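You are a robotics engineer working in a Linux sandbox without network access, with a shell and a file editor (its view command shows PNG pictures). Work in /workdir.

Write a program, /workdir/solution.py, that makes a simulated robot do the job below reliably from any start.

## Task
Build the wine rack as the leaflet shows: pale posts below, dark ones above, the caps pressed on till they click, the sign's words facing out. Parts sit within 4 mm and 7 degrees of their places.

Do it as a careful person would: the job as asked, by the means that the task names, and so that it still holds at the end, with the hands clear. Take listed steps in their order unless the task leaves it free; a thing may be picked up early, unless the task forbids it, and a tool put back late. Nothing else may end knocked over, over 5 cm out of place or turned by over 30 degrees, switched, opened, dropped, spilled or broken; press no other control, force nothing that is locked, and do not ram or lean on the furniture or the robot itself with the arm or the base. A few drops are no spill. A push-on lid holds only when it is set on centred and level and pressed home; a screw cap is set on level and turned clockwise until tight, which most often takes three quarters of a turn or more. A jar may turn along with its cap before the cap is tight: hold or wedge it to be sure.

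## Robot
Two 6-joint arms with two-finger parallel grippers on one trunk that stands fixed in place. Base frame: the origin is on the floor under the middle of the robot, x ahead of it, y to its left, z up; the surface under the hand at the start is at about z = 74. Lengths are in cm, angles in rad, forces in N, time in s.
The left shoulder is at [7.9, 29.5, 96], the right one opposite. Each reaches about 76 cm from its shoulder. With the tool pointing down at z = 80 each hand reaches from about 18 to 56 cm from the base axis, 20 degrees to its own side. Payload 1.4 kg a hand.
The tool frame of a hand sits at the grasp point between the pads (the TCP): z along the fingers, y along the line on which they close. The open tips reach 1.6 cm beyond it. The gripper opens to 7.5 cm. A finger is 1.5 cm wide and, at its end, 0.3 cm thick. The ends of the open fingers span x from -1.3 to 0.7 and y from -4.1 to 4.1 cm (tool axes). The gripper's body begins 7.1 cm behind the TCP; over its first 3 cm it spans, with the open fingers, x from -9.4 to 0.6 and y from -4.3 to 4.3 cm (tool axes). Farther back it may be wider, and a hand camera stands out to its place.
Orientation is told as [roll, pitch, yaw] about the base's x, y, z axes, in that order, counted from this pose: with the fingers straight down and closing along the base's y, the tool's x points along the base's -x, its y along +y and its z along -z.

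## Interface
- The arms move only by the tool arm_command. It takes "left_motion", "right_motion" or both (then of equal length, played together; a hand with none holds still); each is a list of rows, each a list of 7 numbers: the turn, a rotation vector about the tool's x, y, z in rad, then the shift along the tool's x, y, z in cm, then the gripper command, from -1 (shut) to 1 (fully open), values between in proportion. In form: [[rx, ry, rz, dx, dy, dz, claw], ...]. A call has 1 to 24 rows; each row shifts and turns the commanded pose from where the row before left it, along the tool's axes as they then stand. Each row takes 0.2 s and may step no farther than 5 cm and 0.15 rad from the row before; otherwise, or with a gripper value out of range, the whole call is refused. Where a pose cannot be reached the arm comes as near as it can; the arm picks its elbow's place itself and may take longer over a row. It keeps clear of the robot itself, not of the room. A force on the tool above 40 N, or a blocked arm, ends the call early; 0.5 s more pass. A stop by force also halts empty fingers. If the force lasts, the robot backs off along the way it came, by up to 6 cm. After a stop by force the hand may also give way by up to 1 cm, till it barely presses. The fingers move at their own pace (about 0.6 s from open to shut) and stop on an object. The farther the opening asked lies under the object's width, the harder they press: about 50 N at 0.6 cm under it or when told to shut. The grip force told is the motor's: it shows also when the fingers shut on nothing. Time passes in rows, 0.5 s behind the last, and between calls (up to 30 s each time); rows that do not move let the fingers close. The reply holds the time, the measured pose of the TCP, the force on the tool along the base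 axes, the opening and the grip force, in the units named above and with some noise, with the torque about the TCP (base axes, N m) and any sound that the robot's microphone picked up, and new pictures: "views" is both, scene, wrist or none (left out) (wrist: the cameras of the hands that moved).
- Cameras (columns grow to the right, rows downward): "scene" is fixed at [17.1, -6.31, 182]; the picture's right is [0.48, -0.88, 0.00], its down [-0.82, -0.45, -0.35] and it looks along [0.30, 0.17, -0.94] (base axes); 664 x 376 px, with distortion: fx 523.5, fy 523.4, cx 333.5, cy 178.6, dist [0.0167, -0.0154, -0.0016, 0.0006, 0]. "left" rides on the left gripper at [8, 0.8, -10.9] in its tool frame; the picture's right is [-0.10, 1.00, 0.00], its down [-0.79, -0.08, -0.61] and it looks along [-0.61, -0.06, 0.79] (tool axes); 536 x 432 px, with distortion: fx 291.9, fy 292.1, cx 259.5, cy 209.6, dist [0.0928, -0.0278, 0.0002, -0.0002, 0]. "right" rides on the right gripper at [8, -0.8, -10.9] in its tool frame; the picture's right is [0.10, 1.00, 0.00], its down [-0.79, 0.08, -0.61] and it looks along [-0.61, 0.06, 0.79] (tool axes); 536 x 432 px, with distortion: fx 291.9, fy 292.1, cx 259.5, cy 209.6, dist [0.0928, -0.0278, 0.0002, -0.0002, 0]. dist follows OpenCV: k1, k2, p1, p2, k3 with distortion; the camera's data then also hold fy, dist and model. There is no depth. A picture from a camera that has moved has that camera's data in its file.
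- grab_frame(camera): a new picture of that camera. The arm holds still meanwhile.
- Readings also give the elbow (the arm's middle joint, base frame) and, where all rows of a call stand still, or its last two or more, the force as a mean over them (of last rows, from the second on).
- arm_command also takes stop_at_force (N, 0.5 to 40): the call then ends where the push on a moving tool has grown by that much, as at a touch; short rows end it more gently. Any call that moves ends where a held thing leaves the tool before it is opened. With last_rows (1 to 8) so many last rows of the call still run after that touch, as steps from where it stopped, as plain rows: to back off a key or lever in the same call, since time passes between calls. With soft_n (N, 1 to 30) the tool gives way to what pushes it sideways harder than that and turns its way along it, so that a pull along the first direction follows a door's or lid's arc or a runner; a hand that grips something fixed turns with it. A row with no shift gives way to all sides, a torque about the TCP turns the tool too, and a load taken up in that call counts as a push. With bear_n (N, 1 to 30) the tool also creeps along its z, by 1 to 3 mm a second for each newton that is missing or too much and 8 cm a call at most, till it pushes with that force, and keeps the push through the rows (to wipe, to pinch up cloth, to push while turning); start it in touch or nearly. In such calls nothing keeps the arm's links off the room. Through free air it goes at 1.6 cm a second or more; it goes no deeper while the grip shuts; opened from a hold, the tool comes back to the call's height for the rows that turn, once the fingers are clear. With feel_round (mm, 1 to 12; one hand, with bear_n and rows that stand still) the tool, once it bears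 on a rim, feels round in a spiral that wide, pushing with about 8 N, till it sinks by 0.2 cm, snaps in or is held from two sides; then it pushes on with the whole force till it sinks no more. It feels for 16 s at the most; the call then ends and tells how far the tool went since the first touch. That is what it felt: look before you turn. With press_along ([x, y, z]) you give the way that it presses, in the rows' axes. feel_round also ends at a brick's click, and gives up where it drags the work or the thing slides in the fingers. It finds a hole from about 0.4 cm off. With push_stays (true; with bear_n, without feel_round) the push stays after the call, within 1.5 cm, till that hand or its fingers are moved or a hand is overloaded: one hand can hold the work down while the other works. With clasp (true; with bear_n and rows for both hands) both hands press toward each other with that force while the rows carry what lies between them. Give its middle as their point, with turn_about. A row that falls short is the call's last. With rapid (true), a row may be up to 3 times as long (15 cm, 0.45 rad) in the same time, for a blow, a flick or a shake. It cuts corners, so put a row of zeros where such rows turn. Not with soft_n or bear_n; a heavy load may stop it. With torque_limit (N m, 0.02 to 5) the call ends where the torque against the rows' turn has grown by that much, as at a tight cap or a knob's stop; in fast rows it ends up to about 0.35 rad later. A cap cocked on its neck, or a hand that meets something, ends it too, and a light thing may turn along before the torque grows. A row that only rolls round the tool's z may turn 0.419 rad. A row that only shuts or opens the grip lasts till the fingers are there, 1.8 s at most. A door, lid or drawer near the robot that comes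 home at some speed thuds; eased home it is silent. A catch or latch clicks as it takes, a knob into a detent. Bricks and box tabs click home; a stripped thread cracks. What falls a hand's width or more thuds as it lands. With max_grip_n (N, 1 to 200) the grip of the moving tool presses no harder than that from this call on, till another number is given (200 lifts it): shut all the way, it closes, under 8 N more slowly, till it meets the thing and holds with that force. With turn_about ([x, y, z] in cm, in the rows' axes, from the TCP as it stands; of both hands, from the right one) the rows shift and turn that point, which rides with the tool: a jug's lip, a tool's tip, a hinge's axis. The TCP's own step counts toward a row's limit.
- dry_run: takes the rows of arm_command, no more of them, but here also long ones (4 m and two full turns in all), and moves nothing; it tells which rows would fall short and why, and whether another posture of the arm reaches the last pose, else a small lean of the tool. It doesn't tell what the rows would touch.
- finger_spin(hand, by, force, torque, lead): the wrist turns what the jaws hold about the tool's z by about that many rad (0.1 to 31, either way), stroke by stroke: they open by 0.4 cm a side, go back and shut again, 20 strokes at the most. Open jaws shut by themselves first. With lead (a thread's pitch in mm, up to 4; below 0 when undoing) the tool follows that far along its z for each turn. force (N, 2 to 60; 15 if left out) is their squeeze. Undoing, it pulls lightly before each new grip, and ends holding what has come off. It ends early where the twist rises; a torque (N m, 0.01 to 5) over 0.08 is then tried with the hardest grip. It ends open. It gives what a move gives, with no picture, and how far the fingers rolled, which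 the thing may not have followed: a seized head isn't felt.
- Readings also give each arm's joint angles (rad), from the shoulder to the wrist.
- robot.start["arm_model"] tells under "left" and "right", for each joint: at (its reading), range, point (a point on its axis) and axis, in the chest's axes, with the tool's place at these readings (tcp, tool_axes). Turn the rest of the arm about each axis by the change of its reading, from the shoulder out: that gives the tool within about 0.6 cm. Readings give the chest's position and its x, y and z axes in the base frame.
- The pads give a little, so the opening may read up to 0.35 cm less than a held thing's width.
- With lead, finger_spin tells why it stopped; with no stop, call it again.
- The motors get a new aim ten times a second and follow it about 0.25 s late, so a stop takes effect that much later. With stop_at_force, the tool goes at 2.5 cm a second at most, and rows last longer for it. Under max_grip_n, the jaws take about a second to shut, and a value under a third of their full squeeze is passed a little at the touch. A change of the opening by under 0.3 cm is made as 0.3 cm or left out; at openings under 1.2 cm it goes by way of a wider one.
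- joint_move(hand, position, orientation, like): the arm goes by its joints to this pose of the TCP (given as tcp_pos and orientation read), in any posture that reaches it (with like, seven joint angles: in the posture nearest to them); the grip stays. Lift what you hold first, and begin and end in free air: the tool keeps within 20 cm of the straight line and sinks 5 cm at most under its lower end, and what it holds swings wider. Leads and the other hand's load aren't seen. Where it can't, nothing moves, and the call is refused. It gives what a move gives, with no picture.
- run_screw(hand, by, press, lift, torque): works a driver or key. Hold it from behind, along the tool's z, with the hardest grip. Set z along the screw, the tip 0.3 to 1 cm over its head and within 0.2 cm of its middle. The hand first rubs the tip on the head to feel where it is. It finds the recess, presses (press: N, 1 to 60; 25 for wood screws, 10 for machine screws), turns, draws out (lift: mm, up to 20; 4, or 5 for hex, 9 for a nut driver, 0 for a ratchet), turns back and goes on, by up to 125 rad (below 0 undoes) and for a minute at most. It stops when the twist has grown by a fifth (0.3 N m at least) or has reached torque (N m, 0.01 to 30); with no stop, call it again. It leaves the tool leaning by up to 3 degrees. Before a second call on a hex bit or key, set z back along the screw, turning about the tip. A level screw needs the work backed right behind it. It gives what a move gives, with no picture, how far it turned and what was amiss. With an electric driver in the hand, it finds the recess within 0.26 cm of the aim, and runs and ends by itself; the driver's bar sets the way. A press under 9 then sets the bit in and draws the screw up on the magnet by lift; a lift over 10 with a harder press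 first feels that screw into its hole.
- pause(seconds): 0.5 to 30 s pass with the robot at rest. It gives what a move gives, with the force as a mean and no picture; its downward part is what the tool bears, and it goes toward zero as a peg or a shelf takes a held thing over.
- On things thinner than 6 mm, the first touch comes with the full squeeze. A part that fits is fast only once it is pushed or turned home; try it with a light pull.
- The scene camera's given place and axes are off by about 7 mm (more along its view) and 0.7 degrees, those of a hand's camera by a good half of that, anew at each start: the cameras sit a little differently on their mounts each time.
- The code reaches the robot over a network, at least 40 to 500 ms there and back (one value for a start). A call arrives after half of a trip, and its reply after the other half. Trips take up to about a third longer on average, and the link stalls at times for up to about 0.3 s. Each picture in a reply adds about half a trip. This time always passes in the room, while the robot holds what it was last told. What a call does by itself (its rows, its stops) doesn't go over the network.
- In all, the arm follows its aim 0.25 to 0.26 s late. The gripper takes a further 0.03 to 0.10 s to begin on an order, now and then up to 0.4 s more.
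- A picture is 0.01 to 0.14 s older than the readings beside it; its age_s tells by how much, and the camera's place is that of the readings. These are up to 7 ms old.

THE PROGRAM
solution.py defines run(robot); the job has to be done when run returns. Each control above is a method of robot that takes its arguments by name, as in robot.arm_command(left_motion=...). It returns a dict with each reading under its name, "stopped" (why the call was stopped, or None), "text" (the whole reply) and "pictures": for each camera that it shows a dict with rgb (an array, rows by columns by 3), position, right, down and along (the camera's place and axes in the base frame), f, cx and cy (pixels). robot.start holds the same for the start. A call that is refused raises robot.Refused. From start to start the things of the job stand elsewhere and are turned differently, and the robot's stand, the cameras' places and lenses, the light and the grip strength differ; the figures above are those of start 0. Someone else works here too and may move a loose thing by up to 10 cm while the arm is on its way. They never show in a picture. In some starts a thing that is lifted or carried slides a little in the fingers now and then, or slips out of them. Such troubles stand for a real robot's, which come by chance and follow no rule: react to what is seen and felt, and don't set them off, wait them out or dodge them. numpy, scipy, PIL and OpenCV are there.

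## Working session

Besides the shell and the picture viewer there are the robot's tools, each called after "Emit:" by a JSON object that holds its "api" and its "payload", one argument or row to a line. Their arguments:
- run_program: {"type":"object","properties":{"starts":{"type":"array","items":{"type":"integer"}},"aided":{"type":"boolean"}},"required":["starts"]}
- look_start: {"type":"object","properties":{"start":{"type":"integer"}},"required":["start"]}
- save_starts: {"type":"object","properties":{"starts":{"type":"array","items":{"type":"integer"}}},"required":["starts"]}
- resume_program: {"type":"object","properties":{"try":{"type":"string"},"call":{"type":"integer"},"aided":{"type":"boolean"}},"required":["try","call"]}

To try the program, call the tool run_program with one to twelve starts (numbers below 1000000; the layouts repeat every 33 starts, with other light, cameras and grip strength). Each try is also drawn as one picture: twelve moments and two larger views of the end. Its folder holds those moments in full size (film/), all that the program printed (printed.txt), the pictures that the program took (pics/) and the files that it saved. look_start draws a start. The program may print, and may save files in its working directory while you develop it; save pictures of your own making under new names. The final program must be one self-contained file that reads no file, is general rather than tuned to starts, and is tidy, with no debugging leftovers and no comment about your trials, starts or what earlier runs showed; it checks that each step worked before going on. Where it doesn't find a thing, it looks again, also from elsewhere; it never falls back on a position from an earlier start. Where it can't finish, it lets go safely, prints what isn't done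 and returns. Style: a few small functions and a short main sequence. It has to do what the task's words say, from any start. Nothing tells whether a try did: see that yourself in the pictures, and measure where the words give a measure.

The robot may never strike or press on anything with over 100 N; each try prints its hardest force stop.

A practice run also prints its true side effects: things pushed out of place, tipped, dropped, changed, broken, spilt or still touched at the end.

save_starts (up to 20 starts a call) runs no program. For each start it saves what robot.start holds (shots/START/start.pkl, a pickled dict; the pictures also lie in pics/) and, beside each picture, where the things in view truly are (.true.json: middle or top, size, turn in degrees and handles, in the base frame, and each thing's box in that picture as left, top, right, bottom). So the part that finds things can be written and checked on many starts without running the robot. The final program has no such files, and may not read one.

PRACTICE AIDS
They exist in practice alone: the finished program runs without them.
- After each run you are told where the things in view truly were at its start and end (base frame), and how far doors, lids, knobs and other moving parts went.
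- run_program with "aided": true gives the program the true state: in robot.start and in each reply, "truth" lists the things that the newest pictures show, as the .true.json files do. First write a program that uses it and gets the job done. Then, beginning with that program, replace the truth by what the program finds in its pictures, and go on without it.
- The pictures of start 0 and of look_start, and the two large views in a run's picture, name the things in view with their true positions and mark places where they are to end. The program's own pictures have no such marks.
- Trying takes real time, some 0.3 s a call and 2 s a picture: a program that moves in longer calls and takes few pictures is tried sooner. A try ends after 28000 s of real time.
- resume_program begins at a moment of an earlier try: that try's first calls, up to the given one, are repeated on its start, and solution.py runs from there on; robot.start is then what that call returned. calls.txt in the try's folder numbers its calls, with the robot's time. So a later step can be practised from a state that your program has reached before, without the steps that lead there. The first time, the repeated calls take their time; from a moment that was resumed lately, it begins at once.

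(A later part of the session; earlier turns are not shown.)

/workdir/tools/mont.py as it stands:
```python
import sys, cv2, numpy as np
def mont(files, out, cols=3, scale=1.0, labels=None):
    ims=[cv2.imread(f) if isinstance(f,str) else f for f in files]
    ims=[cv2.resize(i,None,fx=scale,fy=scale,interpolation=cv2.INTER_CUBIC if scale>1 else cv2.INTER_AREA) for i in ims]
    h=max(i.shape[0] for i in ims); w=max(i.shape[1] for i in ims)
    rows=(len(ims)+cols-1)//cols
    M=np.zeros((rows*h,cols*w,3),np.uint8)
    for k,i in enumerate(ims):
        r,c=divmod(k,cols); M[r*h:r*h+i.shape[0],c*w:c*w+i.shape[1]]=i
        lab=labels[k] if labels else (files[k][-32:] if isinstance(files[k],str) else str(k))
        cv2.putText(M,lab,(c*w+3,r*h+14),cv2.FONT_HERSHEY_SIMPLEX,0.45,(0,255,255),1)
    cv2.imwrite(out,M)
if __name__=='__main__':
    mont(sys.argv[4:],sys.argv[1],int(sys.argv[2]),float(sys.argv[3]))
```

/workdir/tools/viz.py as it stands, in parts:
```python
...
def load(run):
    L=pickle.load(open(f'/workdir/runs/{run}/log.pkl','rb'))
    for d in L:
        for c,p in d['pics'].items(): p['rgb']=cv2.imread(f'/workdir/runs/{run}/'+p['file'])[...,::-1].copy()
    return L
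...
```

```bash
cd /workdir && cat src/a_base.py tools/kin.py tools/explib.py tools/geo0.py
```

```text
import cv2
import numpy as np
from scipy import ndimage
from scipy.spatial.transform import Rotation as Rot


# ---------------------------------------------------------------- rigid poses (4x4, cm)

def pose(p=(0, 0, 0), turn=(0, 0, 0)):
    T = np.eye(4)
    T[:3, :3] = cv2.Rodrigues(np.array(turn, float))[0]
    T[:3, 3] = p
    return T


def shift(x=0.0, y=0.0, z=0.0):
    return pose((x, y, z))


def flat(x, y, z, yaw=0.0):
    return pose((x, y, z), (0, 0, yaw))


def inv(T):
    out = np.eye(4)
    out[:3, :3] = T[:3, :3].T
    out[:3, 3] = -T[:3, :3].T @ T[:3, 3]
    return out


def apply(T, points):
    return np.asarray(points, float) @ T[:3, :3].T + T[:3, 3]


def twist(T):
    """The shift and the rotation vector of a pose."""
    return np.r_[T[:3, 3], Rot.from_matrix(T[:3, :3]).as_rotvec()]


def heading(T):
    return np.arctan2(T[1, 0], T[0, 0])


def wrap(angle):
    return (angle + np.pi) % (2 * np.pi) - np.pi


def unit(v):
    return v / np.maximum(np.linalg.norm(v, axis=-1, keepdims=True), 1e-9)
import numpy as np, pickle
from scipy.spatial.transform import Rotation as Rot
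AM=pickle.load(open('/workdir/shots/0/start.pkl','rb'))['arm_model']
DOWN=np.diag([-1.,1,-1])
def fk(h,q,am=None):
    m=(am or AM)[h]
    R=np.eye(3); t=np.zeros(3); pts=[];axs=[]
    for i in range(7):
        a=np.array(m['axis'][i],float); p=np.array(m['point'][i],float)
        pts.append(R@p+t+[0,0,96]); axs.append(R@a)
        if np.linalg.norm(a)<.5: continue
        Ri=Rot.from_rotvec(a/np.linalg.norm(a)*(q[i]-m['at'][i])).as_matrix()
        t=t+R@(p-Ri@p); R=R@Ri
    return R@np.array(m['tcp'])+t+[0,0,96], R@np.array(m['tool_axes']).T, np.array(pts), np.array(axs)
def ik(h,p,R,q0=None,am=None):
    m=(am or AM)[h]
    q=np.array(m['at'] if q0 is None else q0,float); rg=np.array(m['range'])
    for it in range(60):
        pp,RR,pts,axs=fk(h,q,am)
        e=np.r_[p-pp,20*Rot.from_matrix(R@RR.T).as_rotvec()]
        if np.linalg.norm(e)<1e-3: break
        J=np.vstack([np.cross(axs,pp-pts).T,20*axs.T])
        dq=J.T@np.linalg.solve(J@J.T+1.0*np.eye(6),e)
        dq*=min(1,0.4/np.abs(dq).max())
        q=np.clip(q+dq,rg[:,0],rg[:,1])
    return q,np.linalg.norm(e)
def ori(roll,pitch,yaw): return Rot.from_euler('xyz',[roll,pitch,yaw]).as_matrix()@DOWN
if __name__=='__main__':
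    for h in ['left','right']:
        p,R,pts,axs=fk(h,np.zeros(7)); print(h,p,R.round(2),pts.round(2),axs.round(2),sep='\n')
    for z in [76,80,90,100,104,108,112]:
        ok=[]
        for r in range(8,70,1):
            q,e=ik('left',np.array([6+r,30,z]),DOWN)
            if e<.05: ok.append(r)
        print(z,ok[:1],ok[-1:])
import numpy as np, pickle, cv2, time
from scipy.spatial.transform import Rotation as Rot
DOWN=np.diag([-1.,1,-1])
def ori(roll,pitch,yaw): return Rot.from_euler('xyz',[roll,pitch,yaw]).as_matrix()@DOWN
def aim(yaw,pitch): return ori(0,-np.radians(pitch),np.radians(yaw))
LOG=[]
def log(res,**kw):
    d={k:v for k,v in res.items() if k!='pictures'}; d.update(kw); d['pics']={}
    for c,p in (res.get('pictures') or {}).items():
        f=f'my{len(LOG):03d}_{c}.png'; cv2.imwrite(f,p['rgb'][...,::-1]); d['pics'][c]={**{k:v for k,v in p.items() if k!='rgb'},'file':f}
    LOG.append(d); pickle.dump(LOG,open('log.pkl','wb'))
class Arm:
    def __init__(s,robot,h):
        s.r=robot; s.h=h; s.last=robot.start; s.g=1; s.m=robot.start['arm_model'][h]
        s.p,s.R=s.pose(); s.q=np.array(s.last[h+'_joint angles'])
    def fk(s,q):
        m=s.m; R=np.eye(3); t=np.array([0,0,96.]); pts=[];axs=[]
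        for i in range(7):
            a=np.array(m['axis'][i],float); p=np.array(m['point'][i],float)
            pts.append(R@p+t); axs.append(R@a)
            if np.linalg.norm(a)<.5: continue
            Ri=Rot.from_rotvec(a/np.linalg.norm(a)*(q[i]-m['at'][i])).as_matrix()
            t=t+R@(p-Ri@p); R=R@Ri
        return R@np.array(m['tcp'])+t, R@np.array(m['tool_axes']).T, np.array(pts), np.array(axs)
    def ik(s,p,R,q):
        rg=np.array(s.m['range'])
        for it in range(60):
            pp,RR,pts,axs=s.fk(q)
            e=np.r_[p-pp,20*Rot.from_matrix(R@RR.T).as_rotvec()]
            if np.linalg.norm(e)<1e-3: break
            J=np.vstack([np.cross(axs,pp-pts).T,20*axs.T])
            dq=J.T@np.linalg.solve(J@J.T+1.0*np.eye(6),e)
            q=np.clip(q+dq*min(1,0.4/np.abs(dq).max()),rg[:,0]*.99,rg[:,1]*.99)
        return q if np.linalg.norm(e)<.02 else None
    def pose(s): return np.array(s.last[s.h+'_tcp_pos']),ori(*s.last[s.h+'_orientation'])
    def go(s,p,R=None,views='none',step=4,g=None,hold=0,**kw):
        p=np.array(p,float); R=s.R if R is None else R
        q=s.ik(p,R,s.q)
        if q is None: print(s.h,'UNREACHABLE',p); return
        if g is not None: s.g=g
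        rv=Rot.from_matrix(s.R.T@R).as_rotvec()
        n=int(max(1,np.ceil(np.linalg.norm(p-s.p)/step),np.ceil(np.linalg.norm(rv)/.12)))
        way=[(s.p+(p-s.p)*i/n,s.R@Rot.from_rotvec(rv*i/n).as_matrix()) for i in range(1,n+1)]
        if any(s.ik(a,B,s.q+(q-s.q)*(i+1)/n) is None for i,(a,B) in enumerate(way)):
            n=int(n*1.5)+1; way=[s.fk(s.q+(q-s.q)*i/n)[:2] for i in range(1,n)]+[(p,R)]
        rows=[];pc,Rc=s.p,s.R
        for a,B in way+way[-1:]*hold:
            rows.append([float(x) for x in [*Rot.from_matrix(Rc.T@B).as_rotvec(),*(Rc.T@(a-pc)),s.g]]); pc,Rc=a,B
        for i in range(0,len(rows),24):
            s.last=s.r.arm_command(**{s.h+'_motion':rows[i:i+24]},views=views if i+24>=len(rows) else 'none',**kw)
            if s.last['stopped']: break
        s.p,s.R,s.q=p,R,q
        a,B=s.pose()
        print(len(LOG),s.h,'cmd',p.round(2),'err',(a-p).round(2),np.degrees(Rot.from_matrix(B@R.T).as_rotvec()).round(1),s.last['stopped'],s.last[s.h+'_wrist_force'],s.last[s.h+'_finger_gap'])
        log(s.last,hand=s.h,cmd_p=p,cmd_R=R,cmd_q=q)
        if s.last['stopped']: s.p,s.R=a,B; s.q=np.array(s.last[s.h+'_joint angles'])
        return s.last
# parametrised geometry, for measuring only
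import numpy as np
WOOD,DARK,BRASS,BLUE,BLACK,DOWEL,HOLE,GREY,BEIGE=range(9)
def box(x0,x1,y0,y1,z0,z1): return np.array([(x,y,z) for x in (x0,x1) for y in (y0,y1) for z in (z0,z1)],float)
def lathe(prof,x=0,y=0,n=24):
    a=np.arange(n)*2*np.pi/n
    return np.vstack([np.c_[x+r*np.cos(a),y+r*np.sin(a),np.full(n,z)] for r,z in prof])
def slab(x0,x1,y0,y1,z0,z1,nx,ny):
    xs,ys=np.linspace(x0,x1,nx+1),np.linspace(y0,y1,ny+1)
    return [box(xs[i],xs[i+1],ys[j],ys[j+1],z0,z1) for i in range(nx) for j in range(ny)]
G=dict(bl=16,bw=9.85,bh=1.6,dx=14.1,dy0=-4.0,dy1=8.0,dtop=6.0,dr=.4,dtip=.25,dch=.3,sy=-7.8,sl=4.0,sw=.75,sh=.7,sil=3.7,siw=.45,
       rl=15.6,rw=1.1,rh=2.8,hx=14.1,hr=.465,sp=8.4,sc=2.95,sd=1.1,pr=1.1,pb=7.2,pt=11.6,cr=1.1,cb=1.8,ct=2.3,
       ml=11.,mx0=-11,mx1=5,mh=.8,gl=3.5,gw=.3,gh=4.2,tl=4.2,tw=2,th=.4,tjl=3.7,tj0=.5,tj1=.9,tjh=1.5)
def dowel(g,x,y,z0,z1):
    return [(lathe([(g['dr'],z0),(g['dr'],z0+2.8)],x,y,16),DOWEL,0),(lathe([(g['dr'],z0+2.8),(g['dr'],z1-g['dch']),(g['dtip'],z1)],x,y,16),DOWEL,0)]
def base(g):
    P=[(b,DARK,100) for b in slab(-g['bl'],g['bl'],-g['bw'],g['bw'],0,g['bh'],6,4)]
    for x in (-g['dx'],g['dx']):
        for y in (g['dy0'],g['dy1']): P+=dowel(g,x,y,g['bh'],g['dtop'])
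    z0,z1=g['bh'],g['bh']+g['sh']; y=g['sy']
    for s in (-1,1):
        P+=[(b,BRASS,0) for b in slab(-g['sl'],g['sl'],y+s*g['siw'],y+s*g['sw'],z0,z1,3,1)]
        P+=[(box(s*g['sil'],s*g['sl'],y-g['siw'],y+g['siw'],z0,z1),BRASS,0)]
    P+=[(box(-g['sil'],g['sil'],y-g['siw'],y+g['siw'],z1,z1),HOLE,-3)]
    return P
def rail(g):
    R=(g['sc']**2+g['sd']**2)/(2*g['sd']); u=np.linspace(-g['sc'],g['sc'],7); h=g['rh']-g['sd']+R-np.sqrt(R*R-u*u)
    xs=np.r_[-g['rl'],-2*g['hx']+g['rl'],u-g['sp'],u,u+g['sp'],2*g['hx']-g['rl'],g['rl']]; hs=np.r_[g['rh'],g['rh'],h,h,h,g['rh'],g['rh']]
    P=[(np.array([(xs[k],y,z) for k in (i,i+1) for y in (-g['rw'],g['rw']) for z in (0,hs[k])]),WOOD,0) for i in range(len(xs)-1)]
    return P+[(lathe([(g['hr'],g['rh'])],s*g['hx'],0,16),HOLE,-.3) for s in (-1,1)]
def post(g,paint):
    zs=np.linspace(0,g['pb'],4)
    return [(lathe([(g['pr'],zs[i]),(g['pr'],zs[i+1])]),paint,0) for i in range(3)]+dowel(g,0,0,g['pb'],g['pt'])
def cap(g):
    return [(lathe([(g['cr'],0)]+[(g['cr']*np.cos(a),g['cb']+(g['ct']-g['cb'])*np.sin(a)) for a in (0,.4,.8,1.2,1.5)]),BRASS,0)]
def mat(g): return [(b,BLUE,100) for b in slab(-g['ml'],g['ml'],g['mx0'],g['mx1'],0,g['mh'],4,3)]
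def sign(g): return [(b,BLACK,0) for b in slab(-g['gl'],g['gl'],-g['gw'],g['gw'],1.1,g['gh'],3,1)]
def stand(g):
    return [(b,WOOD,50) for b in slab(-g['tl'],g['tl'],-g['tw'],g['tw'],0,g['th'],2,1)]+[(b,WOOD,0) for s in (-1,1) for b in slab(-g['tjl'],g['tjl'],s*g['tj0'],s*g['tj1'],g['th'],g['tjh'],3,1)]
SH=dict(base=base,rail=rail,pale=lambda g:post(g,WOOD),dark=lambda g:post(g,DARK),cap=cap,mat=mat,sign=sign,stand=stand)
```

```bash
cd /workdir && cat tools/meas.py tools/m4.py tools/viz.py
```

```text
import sys; sys.path[:0]=['/workdir/tools','/workdir/src']
from viz import *; from a_base import *; from geo0 import *
MEAN=np.array([[.33,-.55,.0],[.42,-.2,-1.1],[.3,-1.4,-.3],[-.45,.3,-1.1],[0,0,-1.2],[.22,-.38,0],[.4,-.4,-1.7],[0,0,0],[.06,-.25,-.2]])
SIG=np.array([[.07,.12,.35],[.15,.15,.35],[.12,.4,.5],[.15,.12,.4],[.07,.07,.45],[.06,.1,.35],[.2,.3,.4],[.04,.06,.35],[.05,.08,.35]])
class V:
    def __init__(s,p):
        s.p=p; s.T0=camT(p); s.T=s.T0.copy(); s.rgb=p['rgb'].astype(np.float32)
        b=cv2.GaussianBlur(s.rgb,(0,0),.8)+2
        s.F=F=np.dstack([np.log(b[...,0]/b[...,1])-.074,np.log(b[...,2]/b[...,1])+.117,np.log(b[...,1]/100)])
        ll=np.stack([-3*np.log1p((((F-m)/g)**2).sum(2)/3)-np.log(g).sum() for m,g in zip(MEAN,SIG)])
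        P=np.exp(ll-ll.max(0)); s.P=(P/P.sum(0)).astype(np.float32)
        s.P[WOOD]=s.P[DOWEL]=s.P[WOOD]+s.P[DOWEL]; s.P[HOLE]=s.P[DARK]=s.P[HOLE]+s.P[DARK]
        blk=(cv2.GaussianBlur(s.P[BLACK],(0,0),2)>.5).astype(np.uint8); n,lab=cv2.connectedComponents(cv2.morphologyEx(blk,cv2.MORPH_OPEN,np.ones((5,5))))
        s.mask=cv2.dilate((lab==lab[400,260]).astype(np.uint8),np.ones((9,9)))>0
def outline(v,parts,g):
    H,W=v.rgb.shape[:2]; items=[]; eye=v.T[:3,3]
    for j,(kind,T) in enumerate(parts):
        for k,(pts,paint,bias) in enumerate(SH[kind](g)):
            X=apply(T,pts)
            if ((X-eye)@v.T[:3,2]).min()<1.5: continue
            if paint==HOLE and X[0,2]>eye[2]-1: continue
            px=proj(v.p,v.T,X)
            if px[:,0].max()<0 or px[:,1].max()<0 or px[:,0].min()>W or px[:,1].min()>H: continue
            h=cv2.convexHull(px.astype(np.float32),returnPoints=False)[:,0]
            items.append((np.linalg.norm(X.mean(0)-eye)+bias,j,k,paint,h,px,X))
    items.sort(key=lambda t:-t[0]); ids=np.full((H,W),-1,np.int32); out=[]
    for i,(_,j,k,paint,h,px,X) in enumerate(items):
        cv2.fillConvexPoly(ids,np.round(px[h]*16).astype(np.int32),i,8,4)
        for a,b in zip(h,np.roll(h,-1)):
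            d=px[b]-px[a]; l=np.hypot(*d); n=min(int(l/3+np.random.rand()),60)
            for f in (np.arange(n)+.5)/max(n,1): out.append((i,j,k,a,b,f,d[1]/l,-d[0]/l,*(X[a]*(1-f)+X[b]*f)))
    if not out: return None
    o=np.array(out); px=proj(v.p,v.T,o[:,8:11]); n=o[:,6:8]
    ok=(px>5).all(1)&(px<(W-6,H-6)).all(1); o,px,n=o[ok],px[ok],n[ok]
    at=lambda im,q:im[np.round(q[:,1]).astype(int),np.round(q[:,0]).astype(int)]
    paints=np.array([t[3] for t in items]+[GREY]); same=np.array([WOOD,DARK,BRASS,BLUE,BLACK,WOOD,DARK,GREY]); i=o[:,0].astype(int)
    a,b=at(ids,px-1.5*n),at(ids,px+2*n)
    ok=(a==i)&(b<i)&(same[paints[b]]!=same[paints[i]])&~at(v.mask,px)&(same[paints[at(ids,px+3.5*n)]]!=same[paints[i]])
    return o[ok],px[ok],n[ok],paints[i][ok],paints[b][ok],ids,paints
def match(v,parts,g,reach):
    r=outline(v,parts,g)
    if r is None: return None
    o,px,n,pin,pout,ids,paints=r
    s=np.arange(-reach-3,reach+4); Q=px[:,None]+n[:,None]*s[None,:,None]
    P=ndimage.map_coordinates(v.P,[pin[:,None]+0*Q[...,0],Q[...,1],Q[...,0]],order=1,mode='nearest')
    sc=(P[:,0:-6]+P[:,1:-5]+P[:,2:-4]-P[:,4:-2]-P[:,5:-1]-P[:,6:])/3; s=s[3:-3]
    k=(sc*np.exp(-.5*(s/reach)**2)).argmax(1); best=sc[np.arange(len(k)),k]; d=s[k].astype(float)
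    t=np.arange(-3,3.1,.5); Q=(px[:,None]+n[:,None]*(d[:,None]+t)[...,None]).astype(np.float32); tg=np.c_[-n[:,1],n[:,0]][:,None].astype(np.float32)
    C=sum(cv2.remap(v.rgb,Q+tg*e,None,cv2.INTER_CUBIC,borderMode=cv2.BORDER_REPLICATE) for e in (-1,0,1))/3
    dc=C[:,-2:].mean(1)-C[:,:2].mean(1); con=np.linalg.norm(dc,axis=1)
    G_=np.maximum(np.einsum('nkc,nc->nk',C[:,2:]-C[:,:-2],unit(dc)),0); G_=np.maximum(G_-.4*G_.max(1,keepdims=True),0)+1e-6
    d+=G_@t[1:-1]/G_.sum(1)
    m=px+n*d[:,None]; mi=np.clip(np.round(m).astype(int),0,[535,431])
    ok=(best>.35)&(con>15)&~v.mask[mi[:,1],mi[:,0]]
    return dict(o=o[ok],m=m[ok],n=n[ok],d=d[ok],pin=pin[ok],pout=pout[ok],px=px[ok],miss=px[~ok])
def draw(v,M,z=1):
    im=cv2.resize(np.clip(v.rgb[...,::-1]*1.3,0,255).astype(np.uint8),None,fx=z,fy=z,interpolation=cv2.INTER_CUBIC)
    if M:
        for q in M['miss']: cv2.circle(im,tuple(np.round((q+.5)*z-.5).astype(int).tolist()),1,(255,0,0),-1)
        for q,d in zip(M['px'],M['d']): cv2.circle(im,tuple(np.round((q+.5)*z-.5).astype(int).tolist()),1,(0,255,0) if abs(d)<.8 else (0,0,255),-1)
    return im
def pts(M,parts,g,cache=None):
    o=M['o']; X=np.zeros((len(o),3))
    for j in np.unique(o[:,1]).astype(int):
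        kind,T=parts[j]
        if kind not in cache:
            S=[p[0] for p in SH[kind](g)]; cache[kind]=(np.vstack(S),np.cumsum([0]+[len(p) for p in S]))
        A,off=cache[kind]; i=o[:,1]==j; b=off[o[i,2].astype(int)]; f=o[i,5:6]
        X[i]=apply(T,A[b+o[i,3].astype(int)]*(1-f)+A[b+o[i,4].astype(int)]*f)
    return X
def bundle(views,parts,g,reach,gfree=(),psig=None,csig=(1,1,1,.05,.05,.05),scale=None,parts0=None):
    Ms=[match(v,parts,g,reach) for v in views]; scale=scale or max(.4,reach/5)
    nv,npart=len(views),len(parts); N=6*nv+6*npart+len(gfree)
    for it in range(4):
        Hs=np.zeros((N,N)); b=np.zeros(N); c0={}; cs={k:{} for k in gfree}; allr=[]
        for i,(v,M) in enumerate(zip(views,Ms)):
            sl=slice(6*i,6*i+6); w=1/np.array(csig)**2; Hs[sl,sl]+=np.diag(w); b[sl]-=w*twist(inv(v.T0)@v.T)
            if not M or not len(M['d']): continue
            X=pts(M,parts,g,c0); res=lambda X:((proj(v.p,v.T,X)-M['m'])*M['n']).sum(1); r=res(X); M['r']=r; allr.append(r)
            D=np.stack([(res(X+e*1e-3)-r)/1e-3 for e in np.eye(3)],1); J=np.zeros((len(r),N))
            jac=lambda T,i:np.c_[D[i]@T[:3,:3],np.cross(X[i]-T[:3,3],D[i])@T[:3,:3]]
            J[:,sl]=-jac(v.T,slice(None))
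            for j in np.unique(M['o'][:,1]).astype(int):
                k=M['o'][:,1]==j; J[k,6*nv+6*j:6*nv+6*j+6]=jac(parts[j][1],k)
            for k,name in enumerate(gfree): J[:,6*nv+6*npart+k]=((pts(M,parts,{**g,name:g[name]+1e-3},cs[name])-X)*D).sum(1)/1e-3
            w=1/(1+(r/scale)**2)**2/(3*scale)**2; Hs+=J.T@(J*w[:,None]); b-=J.T@(w*r)
        for j in range(npart):
            sl=slice(6*nv+6*j,6*nv+6*j+6); w=1/np.array(psig[j] if psig else [1e-4]*6)**2; Hs[sl,sl]+=np.diag(w)
            if parts0: b[sl]-=w*twist(inv(parts0[j][1])@parts[j][1])
        for k in range(len(gfree)): Hs[-1-k,-1-k]+=10
        x=np.linalg.solve(Hs,b)
        for i,v in enumerate(views): v.T=v.T@pose(x[6*i:6*i+3],x[6*i+3:6*i+6])
        for j in range(npart): y=x[6*nv+6*j:6*nv+6*j+6]; parts[j]=(parts[j][0],parts[j][1]@pose(y[:3],y[3:]))
        for k,name in enumerate(gfree): g[name]+=x[6*nv+6*npart+k]
    C=np.linalg.inv(Hs)
    for i,v in enumerate(views): v.sd=np.sqrt(np.diag(C)[6*i:6*i+6])
    return Ms,np.sqrt(np.diag(C)[6*nv+6*npart:]),np.concatenate(allr) if allr else np.zeros(1)
def truth_parts(tr):
    P=[]; K={'rack base':'base','scalloped rail':'rail','pale post':'pale','dark post':'dark','slate sign':'sign','brass cap':'cap'}
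    for t in tr: P.append((K[t['name']],flat(*t['centre'][:2],t['foot_top_z'][0],np.radians(t['yaw']))))
    return P
from meas import *
import kin
from scipy.optimize import least_squares
np.set_printoptions(precision=2,suppress=True,linewidth=190)
L=load('004_start0'); Ts,parts,g=pickle.load(open('/workdir/view/T2.pkl','rb'))
views=[V(list(d['pics'].values())[0]) for d in L[2:39]]
for v,T in zip(views,Ts): v.T=T
bundle(views,parts,g,2)
def FK(h,q):
    p,R,pts,axs=kin.fk(h,q); T=np.eye(4); T[:3,:3]=R; T[:3,3]=p; return T,pts,axs
for h in ['left','right']:
    D=[(d,v) for d,v in zip(L[2:39],views) if d['hand']==h]
    for name,on in [('offs+mount',[1,1,0,0,0]),('+base',[1,1,1,0,0]),('+sag',[1,1,0,1,0]),('+sag+lash',[1,1,0,1,1]),('all',[1,1,1,1,1])]:
        sig=np.r_[[.05*on[0]]*6,[.4*on[1]]*3,[.007*on[1]]*3,[1*on[2]]*3,[.03*on[2]]*3,[.03*on[3]]*3,[.003*on[4]]*6]
        def res(z,raw=False):
            x=z*sig; out=[]
            for d,v in D:
                H=np.eye(4); H[:3,:3]=kin.ori(*d[h+'_orientation']); H[:3,3]=d[h+'_tcp_pos']; Mo=inv(H)@v.T0
                q=np.array(d[h+'_joint angles']); T0,pts,axs=FK(h,q); dq=np.zeros(7); idx=[0,1,3,4,5,6]
                tau=lambda i:sum(m*np.cross(c-pts[i],[0,0,-1])@axs[i] for k,m,c in [(1,1.5,(pts[1]+pts[3])/2),(3,1,(pts[3]+pts[4])/2),(4,.8,pts[5]),(4,.7,(pts[6]*2+T0[:3,3])/3)] if k>=i)/100
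                dq[idx]=x[:6]+x[21:27]*np.clip((d['cmd_q']-q)[idx]/.004,-1,1); dq[[1,3,4]]+=x[18:21]*[tau(1),tau(3)*2,tau(4)*5]
                Tt=shift(6,0,96)@pose(x[12:15],x[15:18])@shift(-6,0,-96)@FK(h,q+dq)[0]@inv(T0)@H@Mo@pose(x[6:9],x[9:12])
                e=twist(inv(Tt@inv(Mo))@v.T@inv(Mo))
                out.append(e if raw else e/np.r_[[np.hypot(.03,np.linalg.norm(v.sd[:3]))]*3,[np.hypot(.001,np.linalg.norm(v.sd[3:]))]*3])
            return np.array(out) if raw else np.r_[np.concatenate(out),z]
        z=least_squares(res,np.zeros(27),loss='soft_l1').x; e=res(z,True); x=z*sig
        print(h,name,'rms',np.sqrt((e[:,:3]**2).mean(0)),np.degrees(np.sqrt((e[:,3:]**2).mean(0))),'med',np.median(abs(e[:,:3]),0),np.degrees(np.median(abs(e[:,3:]),0)))
        print('    offs',np.degrees(x[:6]),'mount',x[6:9],np.degrees(x[9:12]),'base',x[12:15],np.degrees(x[15:18]),'sag',np.degrees(x[18:21]),'lash',np.degrees(x[21:]))
import numpy as np, cv2, pickle, sys
from scipy.spatial.transform import Rotation as Rot
sys.path.insert(0,'/workdir/tools')
from mont import mont
def load(run):
    L=pickle.load(open(f'/workdir/runs/{run}/log.pkl','rb'))
    for d in L:
        for c,p in d['pics'].items(): p['rgb']=cv2.imread(f'/workdir/runs/{run}/'+p['file'])[...,::-1].copy()
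    return L
def camT(p):
    R=np.stack([p['right'],p['down'],p['along']],1); u,_,v=np.linalg.svd(R); T=np.eye(4); T[:3,:3]=u@v; T[:3,3]=p['position']; return T
def proj(p,T,X):
    c=(np.atleast_2d(X)-T[:3,3])@T[:3,:3]; z=np.maximum(c[:,2],1e-3)
    x,y=c[:,0]/z,c[:,1]/z; r2=np.minimum(x*x+y*y,2.); k1,k2,p1,p2,k3=p['dist']; d=1+k1*r2+k2*r2*r2
    return np.c_[p['f']*(x*d+2*p1*x*y+p2*(r2+2*x*x))+p['cx'],p['fy']*(y*d+p1*(r2+2*y*y)+2*p2*x*y)+p['cy']]
```

View /workdir/start0/pics/000_scene.png

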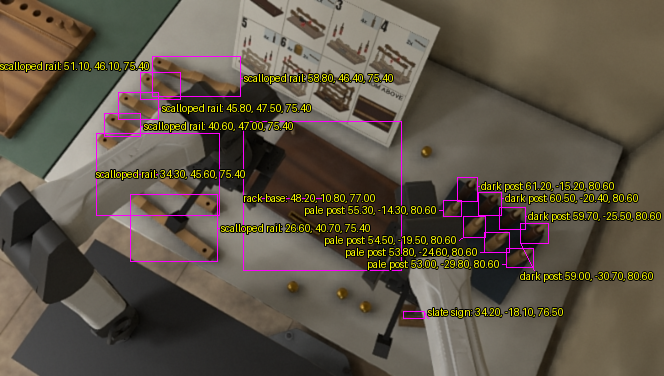

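```bash
cd /workdir && python3 - <<'E'
import sys; sys.path.insert(0,'tools')
from mont import mont
import cv2,glob
fs=sorted(glob.glob('runs/004_start0/my*_*.png'))
print(len(fs),fs[:3])
ims=[cv2.imread(f) for f in fs[3:39:3]]
mont(ims,'view/a.png',4,.75)
import pickle,json
s=pickle.load(open('shots/0/start.pkl','rb'))
print(s.keys())
print(s['arm_model']['left'])
print(s['arm_model']['right'])
print({k:v for k,v in s['pictures']['left'].items() if k!='rgb'})
t=json.load(open('shots/0/pics/000_scene.true.json'))
print(json.dumps(t)[:1500])
E
```

```text
40 ['runs/004_start0/my000_left.png', 'runs/004_start0/my000_right.png', 'runs/004_start0/my000_scene.png']
dict_keys(['stopped', 'text', 'time', 'left_tcp_pos', 'left_orientation', 'left_wrist_force', 'left_moment', 'left_finger_gap', 'left_gripper_force', 'left_joint angles', 'left_elbow', 'right_tcp_pos', 'right_orientation', 'right_wrist_force', 'right_moment', 'right_finger_gap', 'right_gripper_force', 'right_joint angles', 'right_elbow', 'chest position', 'chest axes', 'pictures', 'arm_model'])
{'at': [0.27175, 0.21834, 0.0, 1.54584, 1.37811, 1.5797, 0.2707], 'range': [[-2.58309, 3.01942], [-1.53589, 2.05949], [0.0, 0.0], [0.03491, 3.05433], [-1.53589, 1.53589], [0.03491, 3.10669], [-2.05949, 2.05949]], 'point': [[6.0, 30.0, -4.09], [7.93, 29.46, 0.0], [7.93, 29.46, 0.0], [13.44, 27.93, 25.77], [37.71, 21.16, 26.95], [41.51, 20.11, 19.55], [37.71, 21.2, 16.02]], 'axis': [[0.0, 0.0, -1.0], [0.2684, 0.9633, 0.0], [0.0, 0.0, 0.0], [0.2684, 0.9633, 0.0], [0.2684, 0.9633, 0.0], [0.9633, -0.2684, -0.0008], [-0.0016, -0.0087, 1.0]], 'slides': [False, False, False, False, False, False, False], 'tcp': [33.33, 21.32, 2.91], 'tool_axes': [[-1.0, 0.0011, -0.0016], [0.0011, 1.0, 0.0087], [0.0016, 0.0087, -1.0]]}
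{'at': [0.57002, 0.31817, 0.0, 1.53135, 1.28753, 1.5769, 0.56287], 'range': [[-2.58309, 3.01942], [-1.53589, 2.05949], [0.0, 0.0], [0.03491, 3.05433], [-1.53589, 1.53589], [0.03491, 3.10669], [-2.05949, 2.05949]], 'point': [[6.0, -30.0, -4.09], [7.68, -28.92, 0.0], [7.68, -28.92, 0.0], [14.64, -24.46, 25.07], [35.86, -10.86, 24.1], [39.21, -8.71, 16.72], [35.91, -10.85, 13.17]], 'axis': [[0.0, 0.0, 1.0], [-0.5397, 0.8418, 0.0], [0.0, 0.0, 0.0], [-0.5397, 0.8418, 0.0], [-0.5397, 0.8418, 0.0], [-0.8418, -0.5397, -0.0045], [0.0071, -0.0027, -1.0]], 'slides': [False, False, False, False, False, False, False], 'tcp': [31.6, -10.92, 0.04], 'tool_axes': [[-1.0, -0.0073, -0.0071], [-0.0072, 1.0, -0.0028], [0.0071, -0.0027, -1.0]]}
{'position': array([ 25.4 ,  22.08, 109.77]), 'right': array([0.0975, 0.9952, 0.0084]), 'down': array([ 0.7859, -0.0821,  0.6129]), 'along': array([ 0.6107, -0.0533, -0.79  ]), 'f': 291.9, 'cx': 259.5, 'cy': 209.6, 'fy': 292.1, 'dist': array([ 0.0928, -0.0278,  0.0002, -0.0002,  0.    ]), 'model': 'radial', 'age_s': 0.043}
{"time_s": 0.0, "things": [{"name": "rack base", "centre": [48.2, 10.8, 77.0], "size": [32.0, 19.7, 6.0], "yaw": -95.0, "tilt": 0, "foot_top_z": [74.0, 80.0], "box": [243, 121, 401, 270]}, {"name": "scalloped rail", "centre": [26.6, 40.7, 75.4], "size": [31.2, 2.2, 2.8], "yaw": -97.0, "tilt": 0, "foot_top_z": [74.0, 76.8], "box": [130, 194, 217, 261]}, {"name": "scalloped rail", "centre": [34.3, 45.6, 75.4], "size": [31.2, 2.2, 2.8], "yaw": -93.0, "tilt": 0, "foot_top_z": [74.0, 76.8], "box": [96, 133, 219, 215]}, {"name": "scalloped rail", "centre": [40.6, 47.0, 75.4], "size": [31.2, 2.2, 2.8], "yaw": -88.0, "tilt": 0, "foot_top_z": [74.0, 76.8], "box": [104, 113, 140, 136]}, {"name": "scalloped rail", "centre": [45.8, 47.5, 75.4],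 "size": [31.2, 2.2, 2.8], "yaw": -90.0, "tilt": 0, "foot_top_z": [74.0, 76.8], "box": [118, 92, 158, 119]}, {"name": "scalloped rail", "centre": [51.1, 46.1, 75.4], "size": [31.2, 2.2, 2.8], "yaw": -95.0, "tilt": 0, "foot_top_z": [74.0, 76.8], "box": [140, 72, 180, 99]}, {"name": "scalloped rail", "centre": [58.8, 46.4, 75.4], "size": [31.2, 2.2, 2.8], "yaw": -84.0, "tilt": 0, "foot_top_z": [74.0, 76.8], "box": [152, 56, 240, 96]}, {"name": "dark post", "centre": [61.2, -15.2, 80.6], "size": [2.2, 2.2, 11.6], "yaw": -98.0, "tilt": 0, "foot_top_z": [74.8, 86.4], "box": [457, 177, 477, 201]}, {"name": "dark post", "centre": [60.5, -20.4, 80.6], "size": [2.2, 2.2, 11.6], "yaw": -98.0, "tilt": 0, "foot_top_z": [74.8, 86.4], "box": [478, 192, 501, 215]
```

View /workdir/view/a.png

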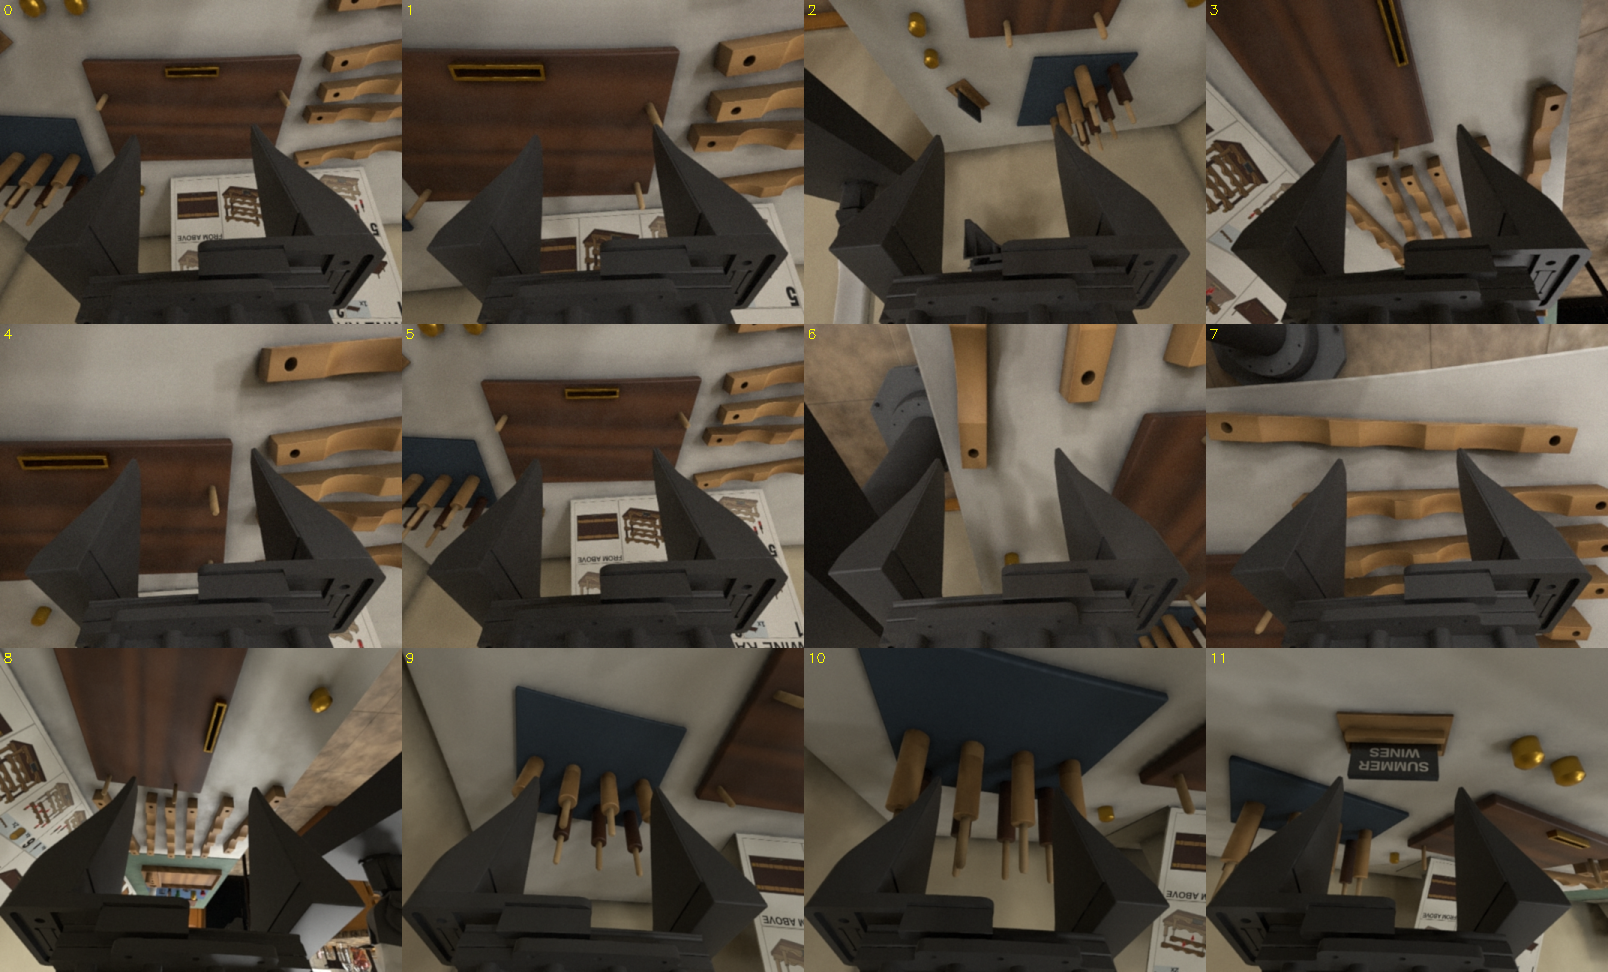

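```bash
cd /workdir && cut -c1-170 runs/005_start0/calls.txt | tail -45; tail -30 runs/005_start0/printed.txt | cut -c1-200
```

```text
53 82.0 s arm_command
54 83.2 s arm_command
55 84.4 s arm_command
56 85.6 s arm_command
57 86.8 s arm_command
58 87.9 s arm_command
59 89.1 s arm_command
60 90.4 s arm_command
61 91.5 s arm_command
62 92.8 s arm_command
63 94.0 s arm_command
64 95.2 s arm_command
65 96.4 s arm_command
66 97.6 s arm_command
67 98.8 s arm_command
68 100.1 s arm_command
69 101.3 s arm_command
70 102.5 s arm_command
71 103.7 s arm_command
72 104.9 s arm_command
73 106.1 s arm_command
74 107.3 s arm_command
75 108.4 s arm_command
76 109.8 s arm_command
77 112.8 s arm_command
78 114.9 s arm_command
79 116.3 s arm_command
80 118.0 s arm_command
81 120.4 s arm_command
82 122.6 s arm_command
83 124.4 s arm_command
84 126.4 s arm_command
85 128.4 s arm_command
86 130.4 s arm_command
87 132.7 s arm_command
88 134.7 s arm_command
89 136.1 s arm_command
90 137.4 s arm_command
91 141.0 s arm_command
92 142.8 s arm_command
93 144.5 s arm_command
94 150.0 s arm_command
95 152.5 s arm_command
96 155.4 s arm_command
97 159.8 s arm_command
72 left cmd [42.  10.  88.4] err [ 0.   -0.02  0.15] [ 0.1 -0.6  0.2] None [-0.6, -0.2, 0.7] 7.49
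73 left cmd [42.   10.   88.55] err [-0.03 -0.02  0.01] [ 0.2 -0.5  0.2] None [-2.3, -0.3, 0.7] 7.49
74 left cmd [42.  10.  88.7] err [-0.05  0.02 -0.13] [ 0.1 -0.4  0.2] None [-1.5, 0.9, -0.3] 7.49
75 left cmd [42.   10.   88.85] err [-0.19  0.1  -0.3 ] [ 0.3 -0.1  0.2] None [-0.7, 1.0, -0.8] 7.49
76 left cmd [42. 10. 89.] err [-0.02  0.01 -0.18] [ 0.3 -0.3  0.2] None [-1.1, 0.0, 0.5] 7.49
77 left cmd [44.7 25.2 86. ] err [-0.16 -0.23  0.29] [-0.5 -0.6 -0.6] None [0.3, 0.1, -0.7] 3.81
78 right cmd [42.3  -2.75 86.  ] err [ 0.13 -0.3   0.22] [ 0.  -0.6 -1.1] None [-4.7, -2.8, -0.9] 3.81
79 left cmd [44.7 25.5 78.6] err [ 0.37 -0.31  0.93] [-0.5 -1.  -0.2] None [-0.3, -0.4, 1.9] 3.81
80 right cmd [42.3 -2.6 79. ] err [0.43 0.13 0.54] [ 0.3 -0.9 -0.7] None [0.7, 0.0, 2.2] 3.81
81 left cmd [44.7 25.5 78.6] err [ 0.35 -0.21  0.91] [-0.2 -1.  -0.1] None [-0.9, 1.7, 1.4] 0.77
82 right cmd [42.3 -2.6 79. ] err [0.29 0.32 0.55] [ 0.5 -0.7 -0.6] None [-0.1, -0.8, 1.8] 0.77
both None [ 1.93 -0.29  0.9 ] [1.87 0.39 0.59] [4.8, -0.4, 5.1] [5.0, 0.9, 2.8] [[48.2, 10.7, 77.0]]
both None [ 3.33 -0.47  0.82] [1.99 0.43 0.58] [5.8, -1.1, 4.8] [5.3, -0.4, 2.6] [[47.3, 10.5, 77.0]]
both None [ 3.53 -0.29  0.81] [1.88 0.59 0.58] [8.0, -0.6, 4.0] [3.5, 1.4, 1.9] [[45.7, 10.6, 77.0]]
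both None [ 3.74 -0.28  0.81] [2.01 0.68 0.58] [5.1, 0.1, 4.6] [4.1, -0.4, 1.9] [[44.2, 10.7, 77.0]]
87 left cmd [37.9 25.5 78.6] err [ 0.68 -0.01  0.39] [-0.2 -1.7  0.3] None [0.3, 0.5, -0.2] 3.74
88 right cmd [35.5 -2.6 79. ] err [0.59 0.1  0.2 ] [ 0.3 -0.9 -0.2] None [0.6, 0.0, -0.1] 3.74
89 left cmd [37.9 25.5 86.6] err [-0.36  0.24 -0.5 ] [-0.   0.4  0.4] None [2.0, -0.9, -1.0] 3.74
90 right cmd [35.5 -2.6 87. ] err [-0.04 -0.23 -0.82] [-0.9  0.3 -0.1] None [-0.4, -0.9, -0.9] 3.74
91 left cmd [50. 46. 88.] err [-0.2  -0.19  0.14] [0.3 0.2 0.6] None [-2.3, -0.4, 0.1] 4.44
92 left cmd [55.8 46.4 81.2] err [-0.31  0.06  0.11] [0.  0.1 0.1] None [-3.5, 0.6, 0.5] 4.44
93 left cmd [58.8 46.2 76. ] err [-0.36  0.11  0.19] [-0.3  0.2 -0.2] None [-2.8, -0.2, 1.4] 4.44
94 left cmd [58.8 46.2 76. ] err [0.29 0.27 0.56] [ 0.3 -0.9 -0.1] None [-0.9, 0.9, 1.2] 0.0
{'name': 'scalloped rail', 'centre': [60.8, 46.9, 75.4], 'size': [31.2, 2.2, 2.8], 'yaw': -83.0, 'tilt': 0, 'foot_top_z': [74.0, 76.8]}
95 left cmd [58.8 46.2 81. ] err [-0.29  0.09 -1.09] [-0.3  1.  -0.1] None [-0.7, 0.6, -0.6] 0.0
{'name': 'scalloped rail', 'centre': [60.8, 46.9, 75.4], 'size': [31.2, 2.2, 2.8], 'yaw': -83.0, 'tilt': 0, 'foot_top_z': [74.0, 76.8]}
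96 left cmd [58.8 46.2 81. ] err [-0.27  0.09 -1.06] [-0.3  1.  -0.1] None [0.1, 0.1, -1.4] 0.0
{'name': 'scalloped rail', 'centre': [60.8, 46.9, 75.4], 'size': [31.2, 2.2, 2.8], 'yaw': -83.0, 'tilt': 0, 'foot_top_z': [74.0, 76.8]}
97 left cmd [45. 46. 84.] err [ 0.03 -0.42 -0.55] [-0.7  0.5  0.1] None [1.1, -0.2, -0.3] 0.0
[{'name': 'scalloped rail', 'centre': [26.6, 40.7, 75.4], 'size': [31.2, 2.2, 2.8], 'yaw': -97.0, 'tilt': 0, 'foot_top_z': [74.0, 76.8]}, {'name': 'scalloped rail', 'centre': [34.3, 45.6, 75.4], 'size
```

```bash
cd /workdir && python3 - <<'E'
import json,glob,numpy as np
for s in range(33):
    T={}
    for f in glob.glob(f'shots/{s}/pics/*.true.json'):
        for t in json.load(open(f))['things']: T[(t['name'],tuple(t['centre']))]=t
    b=[t for t in T.values() if t['name']=='rack base']
    p=np.array([t['centre'][:2] for t in T.values() if 'post' in t['name']])
    sg=[t for t in T.values() if 'sign' in t['name']]
    print(s,[(t['centre'][:2],t['yaw']) for t in b],'posts',p.min(0) if len(p) else None,p.max(0) if len(p) else None,'sign',[t['centre'][:2] for t in sg], set(t['name'] for t in T.values())-{'rack base','scalloped rail','pale post','dark post','slate sign'})
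E
```

```text
0 [([48.2, 10.8], -95.0)] posts [ 53.  -30.7] [ 61.2 -14.3] sign [[34.2, -18.1]] set()
1 [([46.9, 11.7], -78.0)] posts [ 53.8 -31.6] [ 64.5 -14.9] sign [[37.4, -23.8]] set()
2 [([41.7, 11.8], 85.0)] posts [ 44.  -27.3] [ 50.  -11.7] sign [[28.7, -12.0]] set()
3 [([48.6, 2.6], 172.0)] posts [ 51.9 -34.9] [ 58.4 -19.1] sign [[36.7, -21.9]] set()
4 [([35.3, 12.7], -90.0)] posts [ 42.2 -31.2] [ 51.1 -14.8] sign [[23.2, -13.3]] set()
5 [([34.7, 5.2], -97.0)] posts [ 44.  -32.3] [ 50.  -16.7] sign [[28.4, -28.9]] set()
6 [([45.5, 6.5], -69.0)] posts [ 47.2 -33.6] [ 53.6 -17.8] sign [[34.1, -20.8]] set()
7 [([46.8, -2.2], -88.0)] posts [ 54.  -42.3] [ 60.  -26.7] sign [[37.2, -39.5]] set()
8 [([40.7, 6.6], -69.0)] posts [ 50.4 -31.8] [ 56.4 -16.2] sign [[30.8, -24.0]] set()
9 [([41.4, 3.2], -171.0)] posts [ 49.  -32.3] [ 55.  -16.7] sign [[35.4, -27.1]] set()
10 [([39.3, 9.0], -90.0)] posts [ 42.4 -33.5] [ 48.4 -17.9] sign [[27.1, -28.1]] set()
11 [([47.2, 10.4], 85.0)] posts [ 53.  -27.4] [ 59.9 -11.4] sign [[32.4, -16.5]] set()
12 [([36.6, -5.7], -179.0)] posts [ 44.3 -37.9] [ 50.6 -22.2] sign [[26.7, -29.5]] set()
13 [([37.0, 12.3], 159.0)] posts [ 44.  -27.3] [ 50.  -11.7] sign [[27.5, -19.2]] set()
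14 [([41.5, -3.3], -88.0)] posts [ 51.9 -44.3] [ 58.2 -28.6] sign [[33.3, -33.0]] set()
15 [([45.6, 4.4], 15.0)] posts [ 45.9 -37.1] [ 53.2 -21.1] sign [[32.0, -24.2]] set()
16 [([44.3, 8.3], -86.0)] posts [ 51.5 -36.6] [ 57.6 -21. ] sign [[30.3, -22.3]] {'brass cap'}
17 [([37.1, 4.8], 168.0)] posts [ 46.3 -32.8] [ 52.4 -17.2] sign [[24.3, -24.9]] set()
18 [([46.7, 5.1], -91.0)] posts [ 48.1 -31.9] [ 54.3 -16.3] sign [[30.6, -26.6]] set()
19 [([37.9, 10.6], -83.0)] posts [ 43.3 -26.8] [ 49.6 -11. ] sign [[25.6, -23.5]] set()
20 [([39.8, 12.1], 167.0)] posts [ 44.  -27.3] [ 50.  -11.7] sign [[23.9, -20.2]] set()
21 [([47.5, -1.2], -91.0)] posts [ 49.  -37.3] [ 55.  -21.7] sign [[34.9, -31.5]] set()
22 [([45.3, 1.3], 176.0)] posts [ 49.  -37.3] [ 55.  -21.7] sign [[31.2, -23.3]] set()
23 [([51.6, 2.5], 78.0)] posts [ 54.9 -38.8] [ 64.  -22.3] sign [[34.2, -32.2]] set()
24 [([36.3, 2.7], 179.0)] posts [ 46.1 -29.8] [ 55.3 -13.3] sign [[29.7, -28.5]] set()
25 [([39.3, 6.9], -90.0)] posts [ 41.7 -29.8] [ 47.8 -14.2] sign [[23.0, -27.1]] set()
26 [([48.5, 3.8], -88.0)] posts [ 54.  -37.3] [ 60.  -21.7] sign [[35.7, -32.3]] set()
27 [([43.8, 6.0], 161.0)] posts [ 46.5 -29.8] [ 52.7 -14.1] sign [[32.4, -20.4]] set()
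28 [([40.5, 12.5], -86.0)] posts [ 52.2 -30.3] [ 58.2 -14.7] sign [[38.1, -19.0]] set()
29 [([40.8, 9.3], -26.0)] posts [ 49.  -32.3] [ 55.  -16.7] sign [[29.6, -15.5]] set()
30 [([42.8, -2.4], -176.0)] posts [ 49.  -42.3] [ 55.  -26.7] sign [[30.5, -34.6]] set()
31 [([38.1, 12.2], -174.0)] posts [ 41.3 -28.5] [ 47.7 -12.7] sign [[23.2, -15.2]] set()
32 [([32.2, 12.2], -100.0)] posts [ 41.2 -27.6] [ 49.5 -11.2] sign [[24.0, -11.5]] set()
```

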